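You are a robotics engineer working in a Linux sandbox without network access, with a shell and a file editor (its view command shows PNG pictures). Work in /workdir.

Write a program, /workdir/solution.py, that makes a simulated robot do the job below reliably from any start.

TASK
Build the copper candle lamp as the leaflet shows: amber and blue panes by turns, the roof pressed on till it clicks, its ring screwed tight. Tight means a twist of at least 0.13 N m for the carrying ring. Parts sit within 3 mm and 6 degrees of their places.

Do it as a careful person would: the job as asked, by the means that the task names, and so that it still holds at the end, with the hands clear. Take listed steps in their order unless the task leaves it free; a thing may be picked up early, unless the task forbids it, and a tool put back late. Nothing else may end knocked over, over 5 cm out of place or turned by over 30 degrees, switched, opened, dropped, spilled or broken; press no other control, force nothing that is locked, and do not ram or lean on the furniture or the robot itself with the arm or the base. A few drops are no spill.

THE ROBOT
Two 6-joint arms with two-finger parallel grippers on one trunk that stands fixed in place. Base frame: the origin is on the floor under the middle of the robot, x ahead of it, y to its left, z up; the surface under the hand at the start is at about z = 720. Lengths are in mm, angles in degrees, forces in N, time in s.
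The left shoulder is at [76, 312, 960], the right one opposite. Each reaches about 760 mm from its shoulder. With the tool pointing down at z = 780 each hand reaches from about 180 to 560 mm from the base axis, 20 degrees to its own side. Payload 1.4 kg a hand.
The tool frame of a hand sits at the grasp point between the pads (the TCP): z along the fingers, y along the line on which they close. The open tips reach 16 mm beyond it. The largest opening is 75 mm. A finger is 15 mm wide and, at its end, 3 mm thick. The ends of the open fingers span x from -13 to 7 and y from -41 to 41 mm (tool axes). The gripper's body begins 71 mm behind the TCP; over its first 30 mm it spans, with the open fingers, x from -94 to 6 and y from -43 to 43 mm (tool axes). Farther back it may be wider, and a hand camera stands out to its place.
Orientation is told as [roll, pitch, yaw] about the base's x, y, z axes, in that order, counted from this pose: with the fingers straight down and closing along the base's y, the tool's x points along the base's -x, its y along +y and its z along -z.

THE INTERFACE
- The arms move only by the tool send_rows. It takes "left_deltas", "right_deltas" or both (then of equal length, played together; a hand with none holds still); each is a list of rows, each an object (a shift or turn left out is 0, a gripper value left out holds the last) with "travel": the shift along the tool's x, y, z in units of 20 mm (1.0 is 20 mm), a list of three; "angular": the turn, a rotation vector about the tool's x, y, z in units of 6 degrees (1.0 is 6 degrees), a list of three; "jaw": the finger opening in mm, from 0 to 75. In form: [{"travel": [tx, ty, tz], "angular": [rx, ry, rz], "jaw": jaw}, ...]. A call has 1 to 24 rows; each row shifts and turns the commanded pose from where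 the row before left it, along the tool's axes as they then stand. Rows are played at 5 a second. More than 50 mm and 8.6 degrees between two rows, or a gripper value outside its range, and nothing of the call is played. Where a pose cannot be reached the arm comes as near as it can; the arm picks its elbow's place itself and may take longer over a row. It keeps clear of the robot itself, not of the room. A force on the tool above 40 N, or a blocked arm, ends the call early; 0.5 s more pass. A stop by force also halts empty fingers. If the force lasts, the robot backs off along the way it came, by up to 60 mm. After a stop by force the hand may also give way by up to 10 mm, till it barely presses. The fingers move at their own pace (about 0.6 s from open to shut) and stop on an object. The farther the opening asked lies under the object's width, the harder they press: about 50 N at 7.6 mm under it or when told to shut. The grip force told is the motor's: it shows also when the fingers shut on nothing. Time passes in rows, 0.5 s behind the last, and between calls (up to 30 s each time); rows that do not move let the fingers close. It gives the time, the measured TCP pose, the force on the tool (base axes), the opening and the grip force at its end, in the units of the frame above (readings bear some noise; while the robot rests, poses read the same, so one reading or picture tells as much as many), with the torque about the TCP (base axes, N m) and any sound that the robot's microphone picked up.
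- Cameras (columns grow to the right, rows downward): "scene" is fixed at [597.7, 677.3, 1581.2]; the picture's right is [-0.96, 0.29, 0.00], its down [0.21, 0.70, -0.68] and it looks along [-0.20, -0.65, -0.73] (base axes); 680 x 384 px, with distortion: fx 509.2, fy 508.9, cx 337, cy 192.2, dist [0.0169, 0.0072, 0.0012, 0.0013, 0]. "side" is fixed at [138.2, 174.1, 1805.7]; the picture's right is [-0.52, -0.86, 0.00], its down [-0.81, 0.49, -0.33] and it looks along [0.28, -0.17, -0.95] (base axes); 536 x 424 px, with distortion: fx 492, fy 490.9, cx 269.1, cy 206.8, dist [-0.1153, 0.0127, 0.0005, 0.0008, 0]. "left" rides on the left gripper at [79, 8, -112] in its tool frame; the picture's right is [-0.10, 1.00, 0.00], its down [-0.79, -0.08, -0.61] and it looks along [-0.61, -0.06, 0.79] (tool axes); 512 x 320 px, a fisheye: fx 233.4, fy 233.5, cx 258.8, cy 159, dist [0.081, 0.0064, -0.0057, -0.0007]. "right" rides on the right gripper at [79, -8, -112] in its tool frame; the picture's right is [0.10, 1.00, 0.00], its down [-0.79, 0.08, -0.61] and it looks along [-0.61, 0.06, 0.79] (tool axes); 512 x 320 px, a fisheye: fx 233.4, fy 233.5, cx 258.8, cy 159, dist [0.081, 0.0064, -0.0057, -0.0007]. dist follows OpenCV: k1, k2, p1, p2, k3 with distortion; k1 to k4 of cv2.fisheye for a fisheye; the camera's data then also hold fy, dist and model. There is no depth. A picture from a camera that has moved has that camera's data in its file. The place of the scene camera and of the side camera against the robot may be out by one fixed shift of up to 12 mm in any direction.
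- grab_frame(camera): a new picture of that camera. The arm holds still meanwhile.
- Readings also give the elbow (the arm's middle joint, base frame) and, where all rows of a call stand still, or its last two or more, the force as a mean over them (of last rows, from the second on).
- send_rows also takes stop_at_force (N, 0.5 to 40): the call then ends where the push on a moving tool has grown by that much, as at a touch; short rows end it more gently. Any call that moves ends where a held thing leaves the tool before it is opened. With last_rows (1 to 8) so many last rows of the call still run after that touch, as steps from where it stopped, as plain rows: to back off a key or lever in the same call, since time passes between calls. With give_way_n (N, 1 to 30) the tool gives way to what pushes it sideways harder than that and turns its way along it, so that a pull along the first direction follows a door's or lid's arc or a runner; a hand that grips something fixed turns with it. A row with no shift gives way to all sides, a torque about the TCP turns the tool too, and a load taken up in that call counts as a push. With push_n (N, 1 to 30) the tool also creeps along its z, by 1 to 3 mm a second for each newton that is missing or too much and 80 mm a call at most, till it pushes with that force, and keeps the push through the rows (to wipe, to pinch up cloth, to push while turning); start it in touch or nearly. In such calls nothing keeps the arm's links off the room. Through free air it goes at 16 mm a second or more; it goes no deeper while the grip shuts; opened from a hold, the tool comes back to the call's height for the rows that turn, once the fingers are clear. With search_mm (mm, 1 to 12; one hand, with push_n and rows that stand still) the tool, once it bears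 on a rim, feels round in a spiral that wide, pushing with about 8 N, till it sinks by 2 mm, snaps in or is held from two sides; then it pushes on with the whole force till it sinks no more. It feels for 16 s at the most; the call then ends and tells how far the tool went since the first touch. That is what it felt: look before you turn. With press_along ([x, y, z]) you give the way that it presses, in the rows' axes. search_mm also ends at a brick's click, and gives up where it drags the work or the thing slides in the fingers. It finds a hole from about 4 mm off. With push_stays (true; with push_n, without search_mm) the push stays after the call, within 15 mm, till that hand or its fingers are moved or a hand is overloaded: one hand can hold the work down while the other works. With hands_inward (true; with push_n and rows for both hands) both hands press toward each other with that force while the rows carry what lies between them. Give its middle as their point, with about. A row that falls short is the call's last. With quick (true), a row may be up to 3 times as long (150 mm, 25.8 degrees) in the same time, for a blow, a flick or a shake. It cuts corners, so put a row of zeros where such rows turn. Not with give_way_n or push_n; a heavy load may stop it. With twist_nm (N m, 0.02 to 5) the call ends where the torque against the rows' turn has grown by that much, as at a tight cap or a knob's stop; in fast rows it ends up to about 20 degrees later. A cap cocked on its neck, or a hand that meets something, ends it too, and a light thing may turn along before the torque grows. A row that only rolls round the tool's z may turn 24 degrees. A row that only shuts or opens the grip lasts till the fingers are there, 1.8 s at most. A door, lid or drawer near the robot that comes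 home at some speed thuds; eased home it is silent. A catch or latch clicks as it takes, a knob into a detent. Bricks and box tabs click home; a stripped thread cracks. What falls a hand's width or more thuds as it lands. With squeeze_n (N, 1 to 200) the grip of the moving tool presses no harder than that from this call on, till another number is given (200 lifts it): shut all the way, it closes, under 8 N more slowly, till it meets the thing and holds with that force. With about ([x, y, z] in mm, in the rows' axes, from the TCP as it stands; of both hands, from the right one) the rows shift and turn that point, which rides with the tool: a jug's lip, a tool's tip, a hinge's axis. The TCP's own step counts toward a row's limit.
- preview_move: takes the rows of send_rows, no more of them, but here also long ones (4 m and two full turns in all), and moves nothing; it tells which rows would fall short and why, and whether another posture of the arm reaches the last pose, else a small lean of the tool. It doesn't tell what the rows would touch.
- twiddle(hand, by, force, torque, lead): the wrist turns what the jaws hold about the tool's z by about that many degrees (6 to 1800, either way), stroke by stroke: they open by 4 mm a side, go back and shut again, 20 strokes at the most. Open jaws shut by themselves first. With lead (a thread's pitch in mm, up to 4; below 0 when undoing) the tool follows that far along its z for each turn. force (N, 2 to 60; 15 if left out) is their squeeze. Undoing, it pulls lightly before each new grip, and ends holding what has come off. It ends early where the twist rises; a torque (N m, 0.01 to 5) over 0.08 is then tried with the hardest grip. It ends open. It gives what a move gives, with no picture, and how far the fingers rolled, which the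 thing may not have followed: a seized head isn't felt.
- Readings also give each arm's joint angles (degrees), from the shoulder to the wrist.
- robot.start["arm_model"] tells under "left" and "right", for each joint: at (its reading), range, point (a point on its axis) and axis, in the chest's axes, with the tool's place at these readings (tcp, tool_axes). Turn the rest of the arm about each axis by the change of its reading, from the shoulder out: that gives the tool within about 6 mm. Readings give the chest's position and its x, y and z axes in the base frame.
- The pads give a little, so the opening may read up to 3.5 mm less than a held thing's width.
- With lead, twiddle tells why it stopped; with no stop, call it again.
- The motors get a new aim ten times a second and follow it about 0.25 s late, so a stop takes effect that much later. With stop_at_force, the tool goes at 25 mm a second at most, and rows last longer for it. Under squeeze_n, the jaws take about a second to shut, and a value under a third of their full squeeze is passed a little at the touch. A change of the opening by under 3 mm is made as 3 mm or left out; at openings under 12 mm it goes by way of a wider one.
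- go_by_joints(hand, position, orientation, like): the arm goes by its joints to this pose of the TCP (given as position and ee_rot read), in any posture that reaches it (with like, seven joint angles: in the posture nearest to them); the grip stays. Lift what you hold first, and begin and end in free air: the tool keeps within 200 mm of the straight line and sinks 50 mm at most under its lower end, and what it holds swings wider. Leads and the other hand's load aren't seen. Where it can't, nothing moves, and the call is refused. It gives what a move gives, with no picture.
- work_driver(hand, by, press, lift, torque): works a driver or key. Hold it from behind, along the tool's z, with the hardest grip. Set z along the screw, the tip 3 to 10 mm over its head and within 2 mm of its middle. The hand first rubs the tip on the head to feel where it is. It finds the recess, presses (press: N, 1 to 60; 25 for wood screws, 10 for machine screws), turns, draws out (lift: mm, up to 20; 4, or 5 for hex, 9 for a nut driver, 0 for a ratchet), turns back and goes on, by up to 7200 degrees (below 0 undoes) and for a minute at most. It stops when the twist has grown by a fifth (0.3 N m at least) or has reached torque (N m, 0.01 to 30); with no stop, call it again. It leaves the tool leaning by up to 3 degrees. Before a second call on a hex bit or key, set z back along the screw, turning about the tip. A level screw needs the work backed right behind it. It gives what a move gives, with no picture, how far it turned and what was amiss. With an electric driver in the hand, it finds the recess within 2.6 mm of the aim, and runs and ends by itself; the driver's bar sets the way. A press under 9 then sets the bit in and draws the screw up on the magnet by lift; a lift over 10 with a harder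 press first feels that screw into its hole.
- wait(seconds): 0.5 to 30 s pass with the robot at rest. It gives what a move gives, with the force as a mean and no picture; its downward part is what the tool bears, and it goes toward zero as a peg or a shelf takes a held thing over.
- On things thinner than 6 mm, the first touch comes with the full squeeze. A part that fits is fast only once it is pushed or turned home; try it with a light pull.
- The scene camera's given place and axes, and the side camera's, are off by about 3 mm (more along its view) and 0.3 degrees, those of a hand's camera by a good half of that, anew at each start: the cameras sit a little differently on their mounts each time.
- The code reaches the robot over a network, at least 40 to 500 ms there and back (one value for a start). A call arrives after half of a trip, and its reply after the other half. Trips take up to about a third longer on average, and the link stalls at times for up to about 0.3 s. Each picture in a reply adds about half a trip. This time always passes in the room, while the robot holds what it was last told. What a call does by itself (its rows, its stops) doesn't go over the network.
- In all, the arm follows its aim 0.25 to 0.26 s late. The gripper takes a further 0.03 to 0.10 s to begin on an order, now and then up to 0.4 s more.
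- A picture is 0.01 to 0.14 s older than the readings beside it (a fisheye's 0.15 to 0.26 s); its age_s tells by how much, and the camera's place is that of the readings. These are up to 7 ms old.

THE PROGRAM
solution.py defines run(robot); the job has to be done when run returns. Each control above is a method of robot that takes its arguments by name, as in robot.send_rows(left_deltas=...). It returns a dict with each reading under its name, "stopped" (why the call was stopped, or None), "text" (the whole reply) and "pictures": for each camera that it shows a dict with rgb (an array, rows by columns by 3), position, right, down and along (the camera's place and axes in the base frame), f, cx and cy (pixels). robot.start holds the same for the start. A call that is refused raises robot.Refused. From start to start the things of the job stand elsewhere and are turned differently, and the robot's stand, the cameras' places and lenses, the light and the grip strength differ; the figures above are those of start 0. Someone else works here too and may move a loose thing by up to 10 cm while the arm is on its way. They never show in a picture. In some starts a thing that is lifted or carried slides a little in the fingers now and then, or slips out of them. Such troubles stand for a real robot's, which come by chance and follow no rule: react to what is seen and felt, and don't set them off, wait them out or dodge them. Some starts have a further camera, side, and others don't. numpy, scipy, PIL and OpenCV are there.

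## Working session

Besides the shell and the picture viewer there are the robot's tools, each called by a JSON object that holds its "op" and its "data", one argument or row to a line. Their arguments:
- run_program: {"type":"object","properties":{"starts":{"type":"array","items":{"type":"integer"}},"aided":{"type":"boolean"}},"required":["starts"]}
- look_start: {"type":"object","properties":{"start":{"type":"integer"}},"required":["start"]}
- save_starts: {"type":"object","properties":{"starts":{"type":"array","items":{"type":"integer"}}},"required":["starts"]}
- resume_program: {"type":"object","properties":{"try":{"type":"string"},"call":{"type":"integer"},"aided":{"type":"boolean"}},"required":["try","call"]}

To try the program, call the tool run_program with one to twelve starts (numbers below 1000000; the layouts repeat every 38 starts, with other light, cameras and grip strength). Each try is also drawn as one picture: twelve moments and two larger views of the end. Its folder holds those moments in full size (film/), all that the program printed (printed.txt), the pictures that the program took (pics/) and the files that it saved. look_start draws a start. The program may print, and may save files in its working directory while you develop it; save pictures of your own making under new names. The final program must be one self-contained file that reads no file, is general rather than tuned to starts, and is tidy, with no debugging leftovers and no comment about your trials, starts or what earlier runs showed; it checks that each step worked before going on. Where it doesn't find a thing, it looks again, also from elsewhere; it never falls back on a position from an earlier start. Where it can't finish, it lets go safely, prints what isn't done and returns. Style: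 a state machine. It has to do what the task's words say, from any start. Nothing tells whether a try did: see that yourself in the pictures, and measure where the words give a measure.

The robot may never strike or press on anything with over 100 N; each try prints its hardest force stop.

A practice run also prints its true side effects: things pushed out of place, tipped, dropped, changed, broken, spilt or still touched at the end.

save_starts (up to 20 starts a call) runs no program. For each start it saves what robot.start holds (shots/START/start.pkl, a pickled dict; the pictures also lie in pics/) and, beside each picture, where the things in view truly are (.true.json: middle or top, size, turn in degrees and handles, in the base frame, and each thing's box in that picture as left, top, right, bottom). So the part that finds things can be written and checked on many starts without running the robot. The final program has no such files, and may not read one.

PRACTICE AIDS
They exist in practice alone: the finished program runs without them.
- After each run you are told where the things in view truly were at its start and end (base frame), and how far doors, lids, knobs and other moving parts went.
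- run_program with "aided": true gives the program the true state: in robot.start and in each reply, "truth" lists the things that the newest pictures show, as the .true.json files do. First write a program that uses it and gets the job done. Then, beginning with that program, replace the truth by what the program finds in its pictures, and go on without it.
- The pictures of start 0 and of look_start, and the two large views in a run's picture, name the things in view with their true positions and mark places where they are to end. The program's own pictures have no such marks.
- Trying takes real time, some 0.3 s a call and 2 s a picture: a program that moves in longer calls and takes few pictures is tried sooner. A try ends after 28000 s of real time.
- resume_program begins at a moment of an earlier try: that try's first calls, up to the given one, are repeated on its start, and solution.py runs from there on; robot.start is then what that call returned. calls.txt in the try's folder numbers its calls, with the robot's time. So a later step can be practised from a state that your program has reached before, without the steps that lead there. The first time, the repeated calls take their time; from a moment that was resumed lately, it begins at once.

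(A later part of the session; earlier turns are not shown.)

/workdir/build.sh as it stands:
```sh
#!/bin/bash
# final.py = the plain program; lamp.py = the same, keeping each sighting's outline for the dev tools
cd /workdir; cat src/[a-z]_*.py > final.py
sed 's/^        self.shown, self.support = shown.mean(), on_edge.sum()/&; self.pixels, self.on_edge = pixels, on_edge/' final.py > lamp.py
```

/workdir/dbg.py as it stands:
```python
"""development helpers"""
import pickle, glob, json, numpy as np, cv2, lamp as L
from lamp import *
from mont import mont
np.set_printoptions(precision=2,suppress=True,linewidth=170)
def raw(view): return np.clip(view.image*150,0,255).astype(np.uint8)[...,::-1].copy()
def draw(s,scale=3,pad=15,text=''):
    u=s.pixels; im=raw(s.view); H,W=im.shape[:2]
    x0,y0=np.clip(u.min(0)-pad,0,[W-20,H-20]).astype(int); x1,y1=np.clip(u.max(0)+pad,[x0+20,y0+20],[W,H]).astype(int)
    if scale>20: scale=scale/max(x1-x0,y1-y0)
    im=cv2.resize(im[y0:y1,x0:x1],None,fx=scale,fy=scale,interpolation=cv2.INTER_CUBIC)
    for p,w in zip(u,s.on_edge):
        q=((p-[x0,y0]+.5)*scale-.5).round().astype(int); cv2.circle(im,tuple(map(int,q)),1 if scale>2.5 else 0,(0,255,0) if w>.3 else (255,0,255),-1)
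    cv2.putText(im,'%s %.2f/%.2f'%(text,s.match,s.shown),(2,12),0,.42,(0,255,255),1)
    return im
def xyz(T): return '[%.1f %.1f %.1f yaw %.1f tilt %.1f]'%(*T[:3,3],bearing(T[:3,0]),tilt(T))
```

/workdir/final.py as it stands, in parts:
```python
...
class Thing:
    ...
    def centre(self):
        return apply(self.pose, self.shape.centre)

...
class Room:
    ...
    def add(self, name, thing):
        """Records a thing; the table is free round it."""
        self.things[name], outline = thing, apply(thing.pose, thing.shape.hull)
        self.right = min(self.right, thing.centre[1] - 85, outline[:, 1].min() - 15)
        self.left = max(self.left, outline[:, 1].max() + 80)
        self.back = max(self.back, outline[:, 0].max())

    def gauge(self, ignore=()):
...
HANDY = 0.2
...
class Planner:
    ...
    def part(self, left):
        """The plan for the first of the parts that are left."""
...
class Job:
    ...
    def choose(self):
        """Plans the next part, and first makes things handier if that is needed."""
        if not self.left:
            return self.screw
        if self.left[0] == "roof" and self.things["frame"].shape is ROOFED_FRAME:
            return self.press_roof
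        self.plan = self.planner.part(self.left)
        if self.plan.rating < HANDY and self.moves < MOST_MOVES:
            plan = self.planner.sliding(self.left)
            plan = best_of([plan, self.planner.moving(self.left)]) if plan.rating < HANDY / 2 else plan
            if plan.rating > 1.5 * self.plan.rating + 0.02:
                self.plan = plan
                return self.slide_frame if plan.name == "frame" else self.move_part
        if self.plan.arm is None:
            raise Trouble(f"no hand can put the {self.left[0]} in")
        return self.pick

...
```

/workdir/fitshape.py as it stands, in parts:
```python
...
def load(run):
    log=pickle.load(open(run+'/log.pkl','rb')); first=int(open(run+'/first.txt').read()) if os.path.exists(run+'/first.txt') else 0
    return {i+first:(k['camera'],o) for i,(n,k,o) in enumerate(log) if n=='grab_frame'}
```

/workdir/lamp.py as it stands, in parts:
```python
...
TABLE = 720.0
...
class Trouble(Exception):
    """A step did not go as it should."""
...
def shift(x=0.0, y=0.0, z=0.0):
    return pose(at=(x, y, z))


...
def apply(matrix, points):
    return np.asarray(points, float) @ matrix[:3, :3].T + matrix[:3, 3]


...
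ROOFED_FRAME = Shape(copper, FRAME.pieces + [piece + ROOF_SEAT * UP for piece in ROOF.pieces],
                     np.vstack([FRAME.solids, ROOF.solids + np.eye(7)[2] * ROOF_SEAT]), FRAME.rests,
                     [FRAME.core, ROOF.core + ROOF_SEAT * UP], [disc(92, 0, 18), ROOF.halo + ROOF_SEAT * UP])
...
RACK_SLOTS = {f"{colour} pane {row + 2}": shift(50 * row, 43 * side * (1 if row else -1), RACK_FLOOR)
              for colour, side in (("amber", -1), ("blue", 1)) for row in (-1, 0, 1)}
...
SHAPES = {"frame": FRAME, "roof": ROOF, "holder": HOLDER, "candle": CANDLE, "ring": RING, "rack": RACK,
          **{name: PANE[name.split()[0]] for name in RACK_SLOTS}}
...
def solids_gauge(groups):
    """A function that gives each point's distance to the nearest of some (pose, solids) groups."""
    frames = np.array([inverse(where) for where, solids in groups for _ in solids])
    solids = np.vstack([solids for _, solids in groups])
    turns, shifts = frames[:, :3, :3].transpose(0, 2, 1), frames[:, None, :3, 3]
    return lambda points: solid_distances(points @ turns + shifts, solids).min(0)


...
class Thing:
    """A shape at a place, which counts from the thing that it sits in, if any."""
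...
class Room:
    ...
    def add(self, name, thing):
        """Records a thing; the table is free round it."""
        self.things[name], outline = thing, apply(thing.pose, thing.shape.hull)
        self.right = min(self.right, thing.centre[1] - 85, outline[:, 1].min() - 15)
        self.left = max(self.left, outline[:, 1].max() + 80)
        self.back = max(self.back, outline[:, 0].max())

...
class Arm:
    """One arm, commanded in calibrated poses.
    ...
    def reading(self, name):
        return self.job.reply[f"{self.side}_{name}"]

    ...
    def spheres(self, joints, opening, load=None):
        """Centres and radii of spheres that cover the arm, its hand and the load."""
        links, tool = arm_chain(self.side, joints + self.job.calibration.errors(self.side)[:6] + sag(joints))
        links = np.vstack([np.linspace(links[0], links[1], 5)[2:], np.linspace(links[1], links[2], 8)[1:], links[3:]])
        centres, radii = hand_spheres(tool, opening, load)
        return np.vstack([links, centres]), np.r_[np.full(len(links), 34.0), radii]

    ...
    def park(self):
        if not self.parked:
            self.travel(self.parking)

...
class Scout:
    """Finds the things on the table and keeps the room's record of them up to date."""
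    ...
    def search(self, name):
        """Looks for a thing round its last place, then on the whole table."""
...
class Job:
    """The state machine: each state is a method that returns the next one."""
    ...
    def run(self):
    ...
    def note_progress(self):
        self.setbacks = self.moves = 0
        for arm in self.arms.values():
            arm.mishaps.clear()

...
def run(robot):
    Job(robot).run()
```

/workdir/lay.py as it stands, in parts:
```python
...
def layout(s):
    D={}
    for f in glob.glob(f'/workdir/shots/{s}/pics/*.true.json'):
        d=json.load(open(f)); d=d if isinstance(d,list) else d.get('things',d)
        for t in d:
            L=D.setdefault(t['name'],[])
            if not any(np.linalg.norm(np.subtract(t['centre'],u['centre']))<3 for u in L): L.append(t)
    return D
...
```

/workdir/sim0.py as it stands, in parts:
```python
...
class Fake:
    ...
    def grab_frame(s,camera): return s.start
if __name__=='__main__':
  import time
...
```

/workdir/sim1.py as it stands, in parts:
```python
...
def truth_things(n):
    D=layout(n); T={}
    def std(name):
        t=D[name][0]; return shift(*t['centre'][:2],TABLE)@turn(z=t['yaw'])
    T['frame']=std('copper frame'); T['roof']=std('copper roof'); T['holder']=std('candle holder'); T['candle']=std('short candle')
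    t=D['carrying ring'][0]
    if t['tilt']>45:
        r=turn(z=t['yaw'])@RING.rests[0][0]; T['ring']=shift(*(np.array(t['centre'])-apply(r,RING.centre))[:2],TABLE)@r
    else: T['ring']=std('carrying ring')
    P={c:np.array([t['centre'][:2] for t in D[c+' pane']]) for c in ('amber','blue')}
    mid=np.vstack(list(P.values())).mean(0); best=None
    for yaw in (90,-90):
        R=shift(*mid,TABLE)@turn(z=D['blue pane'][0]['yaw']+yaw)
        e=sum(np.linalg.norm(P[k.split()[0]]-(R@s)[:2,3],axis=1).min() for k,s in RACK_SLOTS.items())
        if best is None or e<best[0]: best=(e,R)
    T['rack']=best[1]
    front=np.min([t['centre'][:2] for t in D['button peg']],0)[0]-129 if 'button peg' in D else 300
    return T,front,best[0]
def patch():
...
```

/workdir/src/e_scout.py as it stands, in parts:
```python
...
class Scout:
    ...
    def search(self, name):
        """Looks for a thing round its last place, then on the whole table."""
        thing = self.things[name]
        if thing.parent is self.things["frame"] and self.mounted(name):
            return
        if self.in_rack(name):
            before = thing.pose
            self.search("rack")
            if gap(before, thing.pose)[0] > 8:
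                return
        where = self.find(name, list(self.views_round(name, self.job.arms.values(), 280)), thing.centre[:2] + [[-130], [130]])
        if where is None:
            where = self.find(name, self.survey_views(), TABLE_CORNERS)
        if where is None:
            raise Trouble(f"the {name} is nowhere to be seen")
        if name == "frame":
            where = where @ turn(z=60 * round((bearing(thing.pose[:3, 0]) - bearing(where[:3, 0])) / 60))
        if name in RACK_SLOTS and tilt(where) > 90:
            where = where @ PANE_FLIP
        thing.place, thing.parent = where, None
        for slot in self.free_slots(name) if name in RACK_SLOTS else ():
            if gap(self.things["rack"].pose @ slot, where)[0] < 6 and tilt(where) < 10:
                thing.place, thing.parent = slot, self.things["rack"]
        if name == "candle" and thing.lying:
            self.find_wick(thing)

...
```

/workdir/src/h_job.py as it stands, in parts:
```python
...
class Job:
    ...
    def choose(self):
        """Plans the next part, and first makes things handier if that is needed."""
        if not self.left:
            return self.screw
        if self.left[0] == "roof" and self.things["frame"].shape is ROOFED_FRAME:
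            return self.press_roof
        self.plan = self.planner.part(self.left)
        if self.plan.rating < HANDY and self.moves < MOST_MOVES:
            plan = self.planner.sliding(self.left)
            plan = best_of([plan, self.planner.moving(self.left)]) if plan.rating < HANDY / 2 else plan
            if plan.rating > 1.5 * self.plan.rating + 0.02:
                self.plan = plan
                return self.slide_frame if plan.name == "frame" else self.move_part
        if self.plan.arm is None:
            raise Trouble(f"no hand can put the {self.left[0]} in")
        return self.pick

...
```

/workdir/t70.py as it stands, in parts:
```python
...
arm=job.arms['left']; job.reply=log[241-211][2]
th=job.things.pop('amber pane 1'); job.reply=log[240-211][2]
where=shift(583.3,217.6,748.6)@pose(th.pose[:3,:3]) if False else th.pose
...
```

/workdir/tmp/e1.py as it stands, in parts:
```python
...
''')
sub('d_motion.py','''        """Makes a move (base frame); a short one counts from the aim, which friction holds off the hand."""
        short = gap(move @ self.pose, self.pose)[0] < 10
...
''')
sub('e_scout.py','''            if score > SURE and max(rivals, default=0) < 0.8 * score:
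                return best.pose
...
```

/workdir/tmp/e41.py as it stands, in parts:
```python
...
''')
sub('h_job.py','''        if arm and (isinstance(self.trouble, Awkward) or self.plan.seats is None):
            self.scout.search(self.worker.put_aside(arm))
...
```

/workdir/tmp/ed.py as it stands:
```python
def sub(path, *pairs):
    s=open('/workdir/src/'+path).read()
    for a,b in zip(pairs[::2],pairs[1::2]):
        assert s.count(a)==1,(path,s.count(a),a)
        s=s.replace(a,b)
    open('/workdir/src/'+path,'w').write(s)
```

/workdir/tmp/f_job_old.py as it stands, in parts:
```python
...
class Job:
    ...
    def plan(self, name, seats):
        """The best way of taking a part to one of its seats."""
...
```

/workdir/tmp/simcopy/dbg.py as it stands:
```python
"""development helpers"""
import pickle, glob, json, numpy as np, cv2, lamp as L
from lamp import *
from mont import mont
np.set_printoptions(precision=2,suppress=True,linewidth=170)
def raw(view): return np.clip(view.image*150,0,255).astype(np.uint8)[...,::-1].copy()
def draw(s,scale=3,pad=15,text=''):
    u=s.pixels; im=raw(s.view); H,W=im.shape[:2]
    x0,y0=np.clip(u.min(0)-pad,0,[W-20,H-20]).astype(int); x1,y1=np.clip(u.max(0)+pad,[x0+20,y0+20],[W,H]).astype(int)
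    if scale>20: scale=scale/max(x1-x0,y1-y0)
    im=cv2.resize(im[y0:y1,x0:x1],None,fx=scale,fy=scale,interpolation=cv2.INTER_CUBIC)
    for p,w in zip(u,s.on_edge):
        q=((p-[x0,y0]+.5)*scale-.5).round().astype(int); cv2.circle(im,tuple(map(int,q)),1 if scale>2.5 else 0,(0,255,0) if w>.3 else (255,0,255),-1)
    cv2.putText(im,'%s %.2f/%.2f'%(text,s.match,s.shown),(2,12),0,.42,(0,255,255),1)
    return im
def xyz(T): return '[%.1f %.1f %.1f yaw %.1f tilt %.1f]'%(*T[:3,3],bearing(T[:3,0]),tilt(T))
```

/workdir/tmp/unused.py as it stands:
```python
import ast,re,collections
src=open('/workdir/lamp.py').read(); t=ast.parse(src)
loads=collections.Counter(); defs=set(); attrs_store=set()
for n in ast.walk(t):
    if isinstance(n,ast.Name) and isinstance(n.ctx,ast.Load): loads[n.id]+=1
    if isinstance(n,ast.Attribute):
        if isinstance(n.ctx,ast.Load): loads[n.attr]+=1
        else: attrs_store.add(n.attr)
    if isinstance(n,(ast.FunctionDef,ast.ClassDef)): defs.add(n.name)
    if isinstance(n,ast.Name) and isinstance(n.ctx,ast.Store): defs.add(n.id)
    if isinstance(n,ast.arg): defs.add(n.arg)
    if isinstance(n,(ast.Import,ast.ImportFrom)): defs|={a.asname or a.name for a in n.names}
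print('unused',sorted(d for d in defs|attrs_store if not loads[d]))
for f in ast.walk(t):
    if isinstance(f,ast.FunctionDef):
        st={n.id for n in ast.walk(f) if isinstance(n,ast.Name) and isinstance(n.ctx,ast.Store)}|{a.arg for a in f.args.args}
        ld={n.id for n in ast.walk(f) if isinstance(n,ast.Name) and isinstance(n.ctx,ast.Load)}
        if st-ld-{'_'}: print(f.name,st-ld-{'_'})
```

```bash
cd /workdir; cat sim0.py; cat > sim3.py <<'E'
"""one thing displaced anywhere on the true table just before it is fetched; only that part is played"""
from sim1 import *
import copy, io
patch()
Scout.sight_across=staticmethod(lambda *a: None); Scout.sight_cup=lambda *a: None; Scout.look_over=lambda *a: None
class Pk(pickle.Pickler):
    def persistent_id(s,o):
        if isinstance(o,Shape):
            for k,v in {**SHAPES,'roofed':ROOFED_FRAME}.items():
                if v is o: return k
class Up(pickle.Unpickler):
    def persistent_load(s,k): return {**SHAPES,'roofed':ROOFED_FRAME}[k]
def snaps(n):
    path=f'/workdir/tmp/sim3_{n}.pkl'
    if os.path.exists(path): return pickle.load(open(path,'rb'))
    f=Fake(n); j=Job(f); T,front,err=truth_things(n); S={}
    for a in j.arms.values(): a.park()
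    for k,v in T.items(): j.things[k]=Thing(SHAPES[k],v)
    j.things.update({p:Thing(SHAPES[p],s,j.things['rack']) for p,s in RACK_SLOTS.items()})
    j.room.front=front; j.room.top=TABLE; [j.room.add(k,v) for k,v in list(j.things.items())]
    j.surveyed=True; state=j.choose; L.print=lambda *a: None
    while state and j.left:
        if state==j.choose and j.left[0] not in S:
            b=io.BytesIO(); Pk(b).dump(j); S[j.left[0]]=b.getvalue()
            if j.left[0]=='ring': break
        state=state()
    pickle.dump(S,open(path,'wb')); return S
def bounds(n):
    D=layout(n); p=np.min([t['centre'][:2] for t in D['button peg']],0) if 'button peg' in D else np.array([430,490])
    lf=D['candle lamp leaflet'][0]['centre'] if 'candle lamp leaflet' in D else (p[0]+320,p[1]-470,0)
    return p[0]-129,p[1]-959,p[1]-60,lf
def displace(j,rng,name,n):
    front,wall,left,lf=bounds(n); th=j.things[name]
    ign=[k for k,t in j.things.items() if th in (t,t.parent)]
    d=solids_gauge([(t.pose,t.shape.solids) for k,t in j.things.items() if k not in ign])
    for _ in range(300):
        a=rng.uniform(0,2*np.pi); m=rng.uniform(45,100)*np.array([np.cos(a),np.sin(a),0]); T=shift(*m)@th.pose
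        pts=apply(T,th.shape.hull); pts[:,2]=TABLE+8; c=apply(T,th.shape.centre)
        inleaf=((pts[:,0]>lf[0]-105)&(abs(pts[:,1]-lf[1])<220)).any()
        if d(pts).min()>15 and d(c[None]*[1,1,0]+[0,0,TABLE+8])[0]>15 and pts[:,0].min()>front+5 and not inleaf and pts[:,1].min()>wall+15 and pts[:,1].max()<left-15:
            return T
def trial(n,S,name,seed):
    key={'frame':'holder','rack':'amber pane 1'}.get(name,name)
    j=Up(io.BytesIO(S[key])).load(); rng=np.random.default_rng(seed*1000+n); T=displace(j,rng,name,n)
    if T is None: return
    front,wall,left,lf=bounds(n); out=[]; near=[999]
    j.things[name].pose=T; c=j.things[name].centre
    Scout.mounted=lambda *a: False; Scout.views_round=lambda *a,**k: iter(()); Scout.find=lambda s,nm,v,cs: s.things[nm].pose
    j.scout.search(name); L.print=lambda *a: out.append(' '.join(map(str,a))[9:40])
    def follow(a,path,**k):
        for q in path[::2]+path[-1:]:
            p,r=a.spheres(q,a.reading('opening')); near[0]=min(near[0],(p[:,1]-r)[p[:,0]>170].min(initial=999)-wall)
        return FOLLOW(a,path,**k)
    Arm.follow=follow
    count=len(j.left); j.survey=lambda: j.choose; done=[]
    last={'frame':count-3,'rack':count-6}.get(name,count-1)
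    def progress():
        Job.note_progress(j)
        if len(j.left)<=last: raise StopIteration
    j.note_progress=progress
    try: j.run()
    except StopIteration: done=[1]
    return bool(done),name,n,seed,c[:2].round().astype(int).tolist(),'wall %d near %d'%(wall,near[0]),'bounds %d %d'%(j.room.right,j.room.back),sorted(set(out))
FOLLOW=Arm.follow
if __name__=='__main__':
    k=int(sys.argv[1]); names=sys.argv[2].split(','); seeds=range(int(sys.argv[3]),int(sys.argv[4]))
    for n in range(k,38,2):
        S=snaps(n)
        for name in names:
            for seed in seeds:
                t=time.time(); r=trial(n,S,name,seed)
                if r: builtins.print(*r,'%.0fs'%(time.time()-t),flush=True)
E
sed -i 's/^import copy, io/import copy, io, os/' sim3.py; export OMP_NUM_THREADS=1 OPENBLAS_NUM_THREADS=1; (timeout 560 python sim3.py 0 roof,ring,holder,candle 0 3 > tmp/s3a0.txt 2>&1 &) ; timeout 120 python sim3.py 1 roof,ring,holder,candle 0 3 > tmp/s3a1.txt 2>&1; tail -20 tmp/s3a0.txt
```

```text
"""kinematic stand-in for the robot, to test planning offline"""
from dbg import *
class Fake:
    def __init__(s,n):
        s.start=pickle.load(open(f'/workdir/shots/{n}/start.pkl','rb')); s.o=dict(s.start); s.rows=0
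    def send_rows(s,**k):
        for side in SHOULDER:
            T=read_pose(s.o,side)
            for r in k.get(side+'_deltas',[]):
                t=np.array(r.get('travel',[0,0,0]))*20; a=np.array(r.get('angular',[0,0,0]))*6
                assert np.linalg.norm(t)<50 and np.linalg.norm(a)<8.6,(t,a)
                T=T@shift(*t)@turn(*a); s.rows+=1
                if 'jaw' in r: s.o[side+'_opening']=r['jaw']
            s.o[side+'_position']=list(T[:3,3]); s.o[side+'_ee_rot']=Rotation.from_matrix(T[:3,:3]@np.diag([-1,1,-1.])).as_euler('xyz',degrees=True)
        s.o['stopped']=None; return dict(s.o)
    def grab_frame(s,camera): return s.start
if __name__=='__main__':
  import time
  for n in range(38):
    f=Fake(n); j=Job(f); t=time.time()
    try: j.survey()
    except Trouble as e: print(n,e,[xyz(a.pose) for a in j.arms.values()],len(j.views))
    print(n,f.rows,'%.1f'%(time.time()-t),end='; ')
True holder 0 0 [401, -274] wall -519 near 193 bounds -471 641 [] 1s
True holder 0 1 [362, -239] wall -519 near 199 bounds -471 641 [] 1s
True holder 0 2 [368, -266] wall -519 near 198 bounds -471 641 [] 1s
True candle 0 0 [331, 52] wall -519 near 260 bounds -471 641 [] 2s
True candle 0 1 [353, 182] wall -519 near 108 bounds -471 641 [] 2s
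True candle 0 2 [334, 49] wall -519 near 260 bounds -471 641 [] 2s
True roof 2 0 [568, -83] wall -369 near 77 bounds -305 643 [''] 2s
True roof 2 1 [525, -100] wall -369 near 77 bounds -305 643 [''] 2s
True roof 2 2 [647, -207] wall -369 near 75 bounds -305 643 [''] 2s
True ring 2 0 [426, -152] wall -369 near 77 bounds -305 643 [] 3s
True ring 2 1 [383, -169] wall -369 near 76 bounds -305 643 [] 3s
False ring 2 2 [505, -276] wall -369 near 339 bounds -305 643 [' the ring is not put in; the ri', 'no hand can put the ring in'] 4s
True holder 2 0 [535, 81] wall -369 near 247 bounds -305 643 [] 1s
True holder 2 1 [492, 64] wall -369 near 247 bounds -305 643 [] 1s
True holder 2 2 [520, -30] wall -369 near 85 bounds -305 643 [] 3s
True candle 2 0 [357, 230] wall -369 near 240 bounds -305 643 [] 2s
True candle 2 1 [360, 103] wall -369 near 240 bounds -305 643 [] 2s
True candle 2 2 [436, 106] wall -369 near 240 bounds -305 643 [] 2s
True roof 4 0 [402, -323] wall -519 near 159 bounds -375 560 [''] 2s
True roof 4 1 [387, -345] wall -519 near 148 bounds -375 560 [''] 2s
```

```bash
cd /workdir; pkill -f sim3.py; export OMP_NUM_THREADS=1 OPENBLAS_NUM_THREADS=1; cat > s3.sh <<'E'
#!/bin/bash
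export OMP_NUM_THREADS=1 OPENBLAS_NUM_THREADS=1; cd /workdir
python sim3.py 0 $2 $3 $4 > tmp/s3$1_0.txt 2>&1 & python sim3.py 1 $2 $3 $4 > tmp/s3$1_1.txt 2>&1; wait
cat tmp/s3$1_[01].txt > tmp/s3$1.txt; awk '{n[$2]++; if($1=="False")f[$2]++} END{for(k in n) print k,f[k]+0"/"n[k]}' tmp/s3$1.txt
E
chmod +x s3.sh; ./s3.sh a roof,ring,holder,candle,frame,rack 0 4
```

```text
Still running in the background as job /tmp/bash_jobs.1000/4335202d0e37 (pid 3909).
```

```bash
cd /workdir; pgrep -fa sim3.py; wc -l tmp/s3a_[01].txt; tail -qn1 tmp/s3a_[01].txt; cat tmp/s3a_[01].txt | awk '{n[$2]++; if($1=="False")f[$2]++} END{for(k in n) print k,f[k]+0"/"n[k]}'; grep -h "^False" tmp/s3a_[01].txt | sed "s/' the [a-z 0-9]* is not put in[^']*',* *//" | cut -c7-150 | head -70
```

```text
  309 tmp/s3a_0.txt
  308 tmp/s3a_1.txt
  617 total
True frame 24 0 [456, -85] wall -519 near 108 bounds -473 699 [] 8s
True candle 25 3 [315, 186] wall -369 near 360 bounds -323 623 [] 2s
DeprecationWarning: 0/4
ring 11/104
frame 0/97
Pk(b).dump(j); 0/2
candle 0/104
holder 4/104
roof 19/104
rng=np.random.default_rng(seed*1000+n); 0/2
rack 12/96
ring 0 0 [421, -431] wall -519 near 472 bounds -471 641 ['no hand can put the ring in'] 5s
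ring 2 2 [505, -276] wall -369 near 339 bounds -305 643 ['no hand can put the ring in'] 4s
roof 4 3 [512, -362] wall -519 near 389 bounds -375 560 ['no hand can put the roof in'] 5s
ring 6 2 [315, -276] wall -369 near 344 bounds -306 560 ['no hand can put the ring in'] 4s
roof 8 2 [676, -308] wall -469 near 416 bounds -351 683 ['no hand can put the roof in'] 2s
roof 8 3 [660, -341] wall -469 near 416 bounds -351 683 ['no hand can put the roof in'] 2s
rack 8 0 [503, 316] wall -469 near 423 bounds -351 683 ['no hand can put the amber pane '] 62s
rack 8 1 [594, 306] wall -469 near 423 bounds -351 683 ['no hand can put the amber pane '] 41s
rack 8 2 [546, 315] wall -469 near 429 bounds -351 683 ['no hand can put the amber pane '] 9s
rack 8 3 [503, 301] wall -469 near 423 bounds -351 683 ['no hand can put the amber pane '] 66s
rack 12 1 [354, 368] wall -419 near 401 bounds -342 560 ['no hand can put the amber pane '] 13s
holder 14 0 [635, -86] wall -419 near 999 bounds -323 621 ['no hand can put the holder in'] 20s
rack 14 2 [508, 354] wall -419 near 321 bounds -323 621 ['no hand can put the amber pane '] 14s
ring 16 3 [475, -316] wall -419 near 365 bounds -335 637 ['no hand can put the ring in'] 5s
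roof 18 1 [571, -326] wall -469 near 404 bounds -355 582 ['no hand can put the roof in'] 5s
roof 20 3 [596, -327] wall -469 near 413 bounds -345 695 ['no hand can put the roof in'] 4s
ring 20 3 [406, -335] wall -469 near 439 bounds -345 695 ['no hand can put the ring in'] 4s
ring 24 2 [467, -439] wall -519 near 447 bounds -473 699 ['no hand can put the ring in'] 4s
roof 3 0 [588, -308] wall -469 near 432 bounds -329 637 ['no hand can put the roof in'] 4s
roof 3 1 [565, -320] wall -469 near 432 bounds -329 637 ['no hand can put the roof in'] 4s
roof 3 2 [506, -316] wall -469 near 432 bounds -329 637 ['no hand can put the roof in'] 5s
roof 5 0 [552, -355] wall -519 near 392 bounds -365 591 ['no hand can put the roof in'] 5s
roof 5 2 [508, -341] wall -519 near 392 bounds -365 591 ['no hand can put the roof in'] 5s
roof 5 3 [562, -353] wall -519 near 392 bounds -365 591 ['no hand can put the roof in'] 4s
ring 9 0 [421, -259] wall -419 near 407 bounds -305 644 ['no hand can put the ring in'] 4s
ring 9 3 [408, -268] wall -419 near 407 bounds -305 644 ['no hand can put the ring in'] 4s
rack 9 1 [589, 329] wall -419 near 361 bounds -305 644 ['no hand can put the amber pane '] 10s
rack 9 2 [598, 301] wall -419 near 361 bounds -305 644 ['no hand can put the amber pane '] 9s
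roof 11 2 [624, -339] wall -519 near 402 bounds -374 694 ['no hand can put the roof in'] 3s
roof 11 3 [669, -343] wall -519 near 402 bounds -374 694 ['no hand can put the roof in'] 2s
rack 11 2 [490, 121] wall -519 near 176 bounds -374 694 ['no hand can put the amber pane '] 11s
holder 13 1 [413, -275] wall -319 near 999 bounds -313 598 ['no hand can put the holder in'] 35s
roof 15 0 [478, -366] wall -469 near 412 bounds -372 587 ['no hand can put the roof in'] 5s
ring 15 1 [456, -76] wall -469 near 429 bounds -372 587 ['no hand can put the ring in'] 4s
ring 15 3 [559, -110] wall -469 near 429 bounds -372 587 ['no hand can put the ring in'] 3s
rack 17 1 [600, 246] wall -419 near 325 bounds -405 659 ['no hand can put the amber pane '] 9s
rack 17 2 [591, 264] wall -419 near 314 bounds -405 659 ['no hand can put the amber pane '] 59s
rack 19 2 [595, 327] wall -419 near 368 bounds -387 668 ['no hand can put the blue pane 1'] 10s
roof 21 0 [576, -327] wall -519 near 470 bounds -344 631 ['no hand can put the roof in'] 4s
roof 21 2 [565, -347] wall -519 near 470 bounds -344 631 ['no hand can put the roof in'] 4s
ring 21 2 [442, -351] wall -519 near 472 bounds -344 631 ['no hand can put the ring in'] 4s
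roof 23 0 [484, -354] wall -519 near 409 bounds -373 583 ['no hand can put the roof in'] 6s
roof 23 2 [488, -350] wall -519 near 409 bounds -373 583 ['no hand can put the roof in'] 6s
roof 23 3 [555, -352] wall -519 near 409 bounds -373 583 ['no hand can put the roof in'] 5s
holder 25 1 [636, -121] wall -369 near 999 bounds -323 623 ['no hand can put the holder in'] 21s
holder 25 2 [644, -130] wall -369 near 999 bounds -323 623 ['no hand can put the holder in'] 21s
```

```bash
cd /workdir; kill -- -$(cat /tmp/bash_jobs.1000/4335202d0e37/pid) 2>/dev/null; pkill -f sim3.py; cat tmp/s3a_[01].txt > tmp/s3a.txt
cd tmp; python - <<'E'
from ed import sub
sub('e_scout.py','''        thing.place, thing.parent = where, None
        for slot''','''        thing.place, thing.parent = where, None
        self.room.add(name, thing)
        for slot''')
E
cd ..; ./build.sh; sed -i 's/python sim3.py/python -W ignore sim3.py/g' s3.sh; timeout 570 ./s3.sh b roof,ring,holder 0 3; cat tmp/s3b_[01].txt > tmp/s3b.txt; grep -h "^False" tmp/s3b.txt | sed "s/' the [a-z 0-9]* is not put in[^']*',* *//" | cut -c7-150; awk '$10<20' tmp/s3b.txt | cut -c1-120; wc -l tmp/s3b.txt
```

```text
ring 32 1 [351, -63] wall -469 near 394 bounds -319 577 ['no hand can put the ring in'] 4s
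ring 15 1 [456, -76] wall -469 near 429 bounds -372 587 ['no hand can put the ring in'] 4s
True ring 0 0 [421, -431] wall -519 near 18 bounds -516 641 [] 6s
True ring 24 2 [467, -439] wall -519 near 17 bounds -523 699 ["the left arm can't reach along "] 3s
True ring 7 0 [405, -337] wall -419 near 12 bounds -421 685 [] 3s
True ring 7 2 [476, -341] wall -419 near 7 bounds -426 685 [] 2s
True ring 13 0 [446, -215] wall -319 near 11 bounds -313 598 [] 3s
True ring 13 1 [399, -193] wall -319 near 18 bounds -313 598 [] 4s
True ring 13 2 [425, -210] wall -319 near 12 bounds -313 598 [] 3s
True holder 13 0 [421, -283] wall -319 near -16 bounds -368 598 [] 1s
True holder 13 1 [413, -275] wall -319 near -8 bounds -360 598 [] 1s
True holder 13 2 [306, -257] wall -319 near -10 bounds -341 598 [] 1s
True holder 31 1 [414, -474] wall -519 near -22 bounds -559 685 [] 1s
333 tmp/s3b.txt
```

```bash
cd /workdir/tmp; python - <<'E'
from ed import sub
sub('e_scout.py','''        thing.place, thing.parent = where, None
        self.room.add(name, thing)
''','''        thing.place, thing.parent = where, None
''')
sub('d_motion.py','''        """Records a thing; the table is free round it."""
        self.things[name], outline = thing, apply(thing.pose, thing.shape.hull)
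        self.right = min(self.right, thing.centre[1] - 85, outline[:, 1].min() - 15)
        self.left = max(self.left, outline[:, 1].max() + 80)
        self.back = max(self.back, outline[:, 0].max())
''','''        """Records a thing as it was laid out, with the table free round it."""
        self.things[name] = thing
        self.widen(np.inf)

    def widen(self, step):
        """Moves the bounds out, by a step at most, toward leaving each thing its room; tells whether they moved."""
        before = self.right, self.left, self.back
        outline = np.vstack([apply(thing.pose, thing.shape.hull) for thing in self.things.values()])
        right = min(outline[:, 1].min() - 15, *(thing.centre[1] - 85 for thing in self.things.values()))
        self.right = np.clip(right, self.right - step, self.right)
        self.left = np.clip(outline[:, 1].max() + 80, self.left, self.left + step)
        self.back = max(self.back, outline[:, 0].max())
        return not np.allclose(before, (self.right, self.left, self.back), atol=1)
''')
sub('h_job.py','''        self.plan = self.planner.part(self.left)
        if self.plan.rating < HANDY and self.moves''','''        self.plan = self.planner.part(self.left)
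        if self.plan.rating < HANDY and self.room.widen(10):
            return self.choose
        if self.plan.rating < HANDY and self.moves''')
E
cd ..; ./build.sh; awk 'length>132' final.py; timeout 575 ./s3.sh c roof,ring,holder 0 3; cat tmp/s3c_[01].txt > tmp/s3c.txt; grep -h "^False" tmp/s3c.txt | sed "s/' the [a-z 0-9]* is not put in[^']*',* *//" | cut -c7-190; echo near; awk '$10<20' tmp/s3c.txt | cut -c1-120; echo setbacks; grep "^True" tmp/s3c.txt | grep "\['[a-z]\|, '[a-z]" | cut -c1-170; wc -l tmp/s3c.txt
```

```text
ring 2/114
holder 0/114
roof 0/114
ring 32 1 [351, -63] wall -469 near 394 bounds -319 577 ['no hand can put the ring in'] 4s
ring 15 1 [456, -76] wall -469 near 429 bounds -372 587 ['no hand can put the ring in'] 3s
near
True ring 0 0 [421, -431] wall -519 near 18 bounds -516 641 [] 8s
True ring 13 0 [446, -215] wall -319 near 11 bounds -313 598 [] 3s
True ring 13 1 [399, -193] wall -319 near 18 bounds -313 598 [] 4s
True ring 13 2 [425, -210] wall -319 near 12 bounds -313 598 [] 3s
True holder 13 0 [421, -283] wall -319 near -16 bounds -343 598 [] 2s
True holder 13 1 [413, -275] wall -319 near -8 bounds -333 598 [] 2s
True holder 13 2 [306, -257] wall -319 near -1 bounds -333 598 [] 2s
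True holder 31 1 [414, -474] wall -519 near -7 bounds -538 685 [] 3s
setbacks
342 tmp/s3c.txt
```

```bash
cd /workdir/tmp; python - <<'E'
from ed import sub
sub('h_job.py','''        if self.plan.rating < HANDY and self.room.widen(10):
            return self.choose
''','','''        if self.plan.arm is None:
            raise Trouble(f"no hand can put''','''        if self.plan.rating < HANDY / 2 and self.room.widen(10):
            return self.choose
        if self.plan.arm is None:
            raise Trouble(f"no hand can put''')
E
cd ..; ./build.sh; cat > sim4.py <<'E'
from sim3 import *
cases=[l.split()[1:4] for l in open('tmp/s3a.txt') if l.startswith('False') and l.split()[1]!='rack']+[['holder','13',k] for k in '012']+[['holder','31','1'],['ring','7','0'],['ring','7','2']]
moves=[0]
for nm in ('move_part','slide_frame'):
    def w(j,g=getattr(Job,nm)): moves[0]+=1; return g(j)
    setattr(Job,nm,w)
for name,n,seed in cases[int(sys.argv[1])::2]:
    S=snaps(int(n)); t=time.time(); moves[0]=0; r=trial(int(n),S,name,int(seed)); builtins.print(*r[:-1],[x[:22] for x in r[-1] if x],'moves',moves[0],'%.0fs'%(time.time()-t),flush=True)
E
export OMP_NUM_THREADS=1 OPENBLAS_NUM_THREADS=1; timeout 560 python -W ignore sim4.py 0 > tmp/s4_0.txt 2>&1 & timeout 560 python -W ignore sim4.py 1 > tmp/s4_1.txt 2>&1; wait; sort -k2,2 -k3,3n tmp/s4_[01].txt | cut -c1-130
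```

```text
True holder 13 0 [421, -283] wall -319 near 9 bounds -313 598 [] moves 1 11s
True holder 13 1 [413, -275] wall -319 near 18 bounds -323 598 [] moves 1 15s
True holder 13 1 [413, -275] wall -319 near 18 bounds -323 598 [] moves 1 16s
True holder 13 2 [306, -257] wall -319 near 25 bounds -313 598 ['the left arm finds no '] moves 1 21s
True holder 14 0 [635, -86] wall -419 near 121 bounds -323 653 [] moves 1 8s
True holder 25 1 [636, -121] wall -369 near 66 bounds -323 655 [] moves 1 10s
True holder 25 2 [644, -130] wall -369 near 66 bounds -323 663 [] moves 1 9s
True holder 31 1 [414, -474] wall -519 near 27 bounds -498 685 [] moves 1 31s
True ring 0 0 [421, -431] wall -519 near 47 bounds -481 641 [] moves 1 12s
True ring 2 2 [505, -276] wall -369 near 55 bounds -315 643 [] moves 0 18s
True ring 6 2 [315, -276] wall -369 near 49 bounds -326 560 [] moves 1 8s
True ring 7 0 [405, -337] wall -419 near 71 bounds -355 685 [] moves 0 3s
True ring 7 2 [476, -341] wall -419 near 71 bounds -355 685 [] moves 0 3s
True ring 9 0 [421, -259] wall -419 near 98 bounds -325 644 [] moves 0 4s
True ring 9 3 [408, -268] wall -419 near 99 bounds -325 644 [] moves 0 4s
False ring 15 1 [456, -76] wall -469 near 429 bounds -372 587 [' the ring is not put i', 'no hand can put the ri'] moves 0 4s
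False ring 15 3 [559, -110] wall -469 near 429 bounds -372 587 [' the ring is not put i', 'no hand can put the ri'] moves 0 3s
True ring 16 3 [475, -316] wall -419 near 65 bounds -355 637 [] moves 1 12s
True ring 20 3 [406, -335] wall -469 near 76 bounds -395 695 [] moves 1 22s
True ring 21 2 [442, -351] wall -519 near 168 bounds -354 631 [] moves 0 4s
True ring 24 2 [467, -439] wall -519 near 30 bounds -493 699 ["the left arm can't rea"] moves 0 4s
True roof 3 0 [588, -308] wall -469 near 127 bounds -349 661 [] moves 0 3s
True roof 3 1 [565, -320] wall -469 near 115 bounds -359 638 [] moves 0 4s
True roof 3 2 [506, -316] wall -469 near 126 bounds -349 637 [] moves 0 3s
True roof 4 3 [512, -362] wall -519 near 131 bounds -395 586 [] moves 0 4s
True roof 5 0 [552, -355] wall -519 near 139 bounds -385 621 [] moves 0 3s
True roof 5 2 [508, -341] wall -519 near 153 bounds -375 591 [] moves 0 3s
True roof 5 3 [562, -353] wall -519 near 141 bounds -385 631 [] moves 0 3s
True roof 8 2 [676, -308] wall -469 near 113 bounds -361 749 [] moves 0 2s
True roof 8 3 [660, -341] wall -469 near 82 bounds -391 732 [] moves 0 3s
True roof 11 2 [624, -339] wall -519 near 142 bounds -384 694 [] moves 0 2s
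True roof 11 3 [669, -343] wall -519 near 128 bounds -394 737 [] moves 0 2s
True roof 15 0 [478, -366] wall -469 near 72 bounds -402 587 [] moves 0 6s
True roof 18 1 [571, -326] wall -469 near 113 bounds -365 644 [] moves 0 3s
True roof 20 3 [596, -327] wall -469 near 105 bounds -365 695 [] moves 0 5s
True roof 21 0 [576, -327] wall -519 near 159 bounds -364 646 [] moves 0 3s
True roof 21 2 [565, -347] wall -519 near 139 bounds -384 635 [] moves 0 6s
True roof 23 0 [484, -354] wall -519 near 137 bounds -383 583 [] moves 0 6s
True roof 23 2 [488, -350] wall -519 near 140 bounds -383 583 [] moves 0 3s
True roof 23 3 [555, -352] wall -519 near 138 bounds -383 626 [] moves 0 3s
```

```bash
cd /workdir && ./build.sh; awk 'length>132' final.py; python tmp/unused.py; diff final.py solution.py; wc final.py
```

```text
unused ['_']
775,785c775,778
<         """Records a thing as it was laid out, with the table free round it."""
<         self.things[name] = thing
<         self.widen(np.inf)
< 
<     def widen(self, step):
<         """Moves the bounds out, by a step at most, toward leaving each thing its room; tells whether they moved."""
<         before = self.right, self.left, self.back
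<         outline = np.vstack([apply(thing.pose, thing.shape.hull) for thing in self.things.values()])
<         right = min(outline[:, 1].min() - 15, *(thing.centre[1] - 85 for thing in self.things.values()))
<         self.right = np.clip(right, self.right - step, self.right)
<         self.left = np.clip(outline[:, 1].max() + 80, self.left, self.left + step)
---
>         """Records a thing; the table is free round it."""
>         self.things[name], outline = thing, apply(thing.pose, thing.shape.hull)
>         self.right = min(self.right, thing.centre[1] - 85, outline[:, 1].min() - 15)
>         self.left = max(self.left, outline[:, 1].max() + 80)
787d779
<         return not np.allclose(before, (self.right, self.left, self.back), atol=1)
2126,2127d2117
<         if self.plan.rating < HANDY / 2 and self.room.widen(10):
<             return self.choose
  2223  12867 110183 final.py
```

```bash
cd /workdir && cp final.py solution.py && cp final.py tmp/final_060.py && python -c "import ast;ast.parse(open('solution.py').read())" && sed -n 760,830p solution.py && sed -n 2085,2150p solution.py
```

```text
    @property
    def lying(self):
        return tilt(self.pose) > 20


class Room:
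    """What is known to stand on the table, and the bounds of the space that is known to be free."""

    def __init__(self):
        self.things, self.missing = {}, set()
        self.right, self.left, self.front, self.back = -305.0, 400.0, 360.0, 560.0
        self.top = TABLE + POST_TOP + 10

    def add(self, name, thing):
        """Records a thing as it was laid out, with the table free round it."""
        self.things[name] = thing
        self.widen(np.inf)

    def widen(self, step):
        """Moves the bounds out, by a step at most, toward leaving each thing its room; tells whether they moved."""
        before = self.right, self.left, self.back
        outline = np.vstack([apply(thing.pose, thing.shape.hull) for thing in self.things.values()])
        right = min(outline[:, 1].min() - 15, *(thing.centre[1] - 85 for thing in self.things.values()))
        self.right = np.clip(right, self.right - step, self.right)
        self.left = np.clip(outline[:, 1].max() + 80, self.left, self.left + step)
        self.back = max(self.back, outline[:, 0].max())
        return not np.allclose(before, (self.right, self.left, self.back), atol=1)

    def gauge(self, ignore=()):
        """A function that gives each point's distances to the nearest bound and to the nearest thing."""
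        sides = [block((170, 2000), (-2000, self.right), (0, 2000)), block((180, 2000), (self.left, 2000), (0, TABLE + 160))]
        table = [] if "table" in ignore else [block((170, 2000), (-2000, 2000), (0, self.top))]
        leaflet = shift(self.back, 0, TABLE) @ turn(y=33), [block((0, 500), (-2000, 2000), (-50, 340))]
        things = [(thing.pose, thing.shape.solids) for name, thing in self.things.items() if name not in ignore]
        gauges = solids_gauge([(np.eye(4), sides + table), leaflet]), solids_gauge([(np.eye(4), TRUNK), *things])
        return lambda points: np.array([distances(points) for distances in gauges])


class Arm:
    """One arm, commanded in calibrated poses.

    The first joint has play: play is how far its motor stands ahead of the arm, lead how far it is aimed ahead.
    mishaps are the poses at which something went wrong lately.
    """

    def __init__(self, job, side):
        self.job, self.side = job, side
        self.held = self.held_name = self.held_width = None
        self.play = self.lead = 0.0
        self.aim_joints, self.mishaps = self.joints, []

    def reading(self, name):
        return self.job.reply[f"{self.side}_{name}"]

    @property
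    def joints(self):
        joints = solve_joints(self.side, read_pose(self.job.reply, self.side))
        joints[0] -= self.play
        return joints

    @property
    def pose(self):
        return self.job.calibration.tool(self.side, self.joints)

    @property
    def aim(self):
        return self.job.calibration.tool(self.side, self.aim_joints)

    @property
    def other(self):
        self.scout, self.planner = Scout(self), Planner(self)
        self.worker = Worker(self)
        self.left, self.plan, self.trouble = list(ORDER), Plan(), None
        self.surveyed = self.snug = self.tight = False
        self.setbacks = self.moves = self.strokes = 0

    def run(self):
        state = self.survey
        while state:
            try:
                state = state()
            except (Trouble, self.robot.Refused) as trouble:
                print("Setback:", trouble)
                self.trouble = trouble
                self.setbacks += 1
                for arm in self.arms.values():
                    arm.mishaps += [] if arm.parked else [arm.aim]
                state = self.report if state == self.withdraw else self.recover if self.setbacks <= MOST_SETBACKS else self.withdraw

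    @property
    def holding(self):
        return next((arm for arm in self.arms.values() if arm.held), None)

    def survey(self):
        self.scout.survey()
        self.surveyed = True
        return self.choose

    def choose(self):
        """Plans the next part, and first makes things handier if that is needed."""
        if not self.left:
            return self.screw
        if self.left[0] == "roof" and self.things["frame"].shape is ROOFED_FRAME:
            return self.press_roof
        self.plan = self.planner.part(self.left)
        if self.plan.rating < HANDY and self.moves < MOST_MOVES:
            plan = self.planner.sliding(self.left)
            plan = best_of([plan, self.planner.moving(self.left)]) if plan.rating < HANDY / 2 else plan
            if plan.rating > 1.5 * self.plan.rating + 0.02:
                self.plan = plan
                return self.slide_frame if plan.name == "frame" else self.move_part
        if self.plan.rating < HANDY / 2 and self.room.widen(10):
            return self.choose
        if self.plan.arm is None:
            raise Trouble(f"no hand can put the {self.left[0]} in")
        return self.pick

    def slide_frame(self):
        self.worker.slide_frame(self.plan.arm, self.plan.grip, self.plan.spot)
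        self.moves += 1
        return self.choose

    def move_part(self):
        self.worker.pick(self.plan.arm, self.plan.name, self.plan.grip)
        self.worker.set_down(self.plan.arm, self.plan.spot)
        self.moves += 1
        return self.choose

    def pick(self):
        self.worker.pick(self.plan.arm, self.plan.name, self.plan.grip)
        return self.hand_over if self.plan.meeting else self.put_in

    def hand_over(self):
        self.worker.hand_over(self.plan.arm, *self.plan.meeting)
        return self.put_in
```

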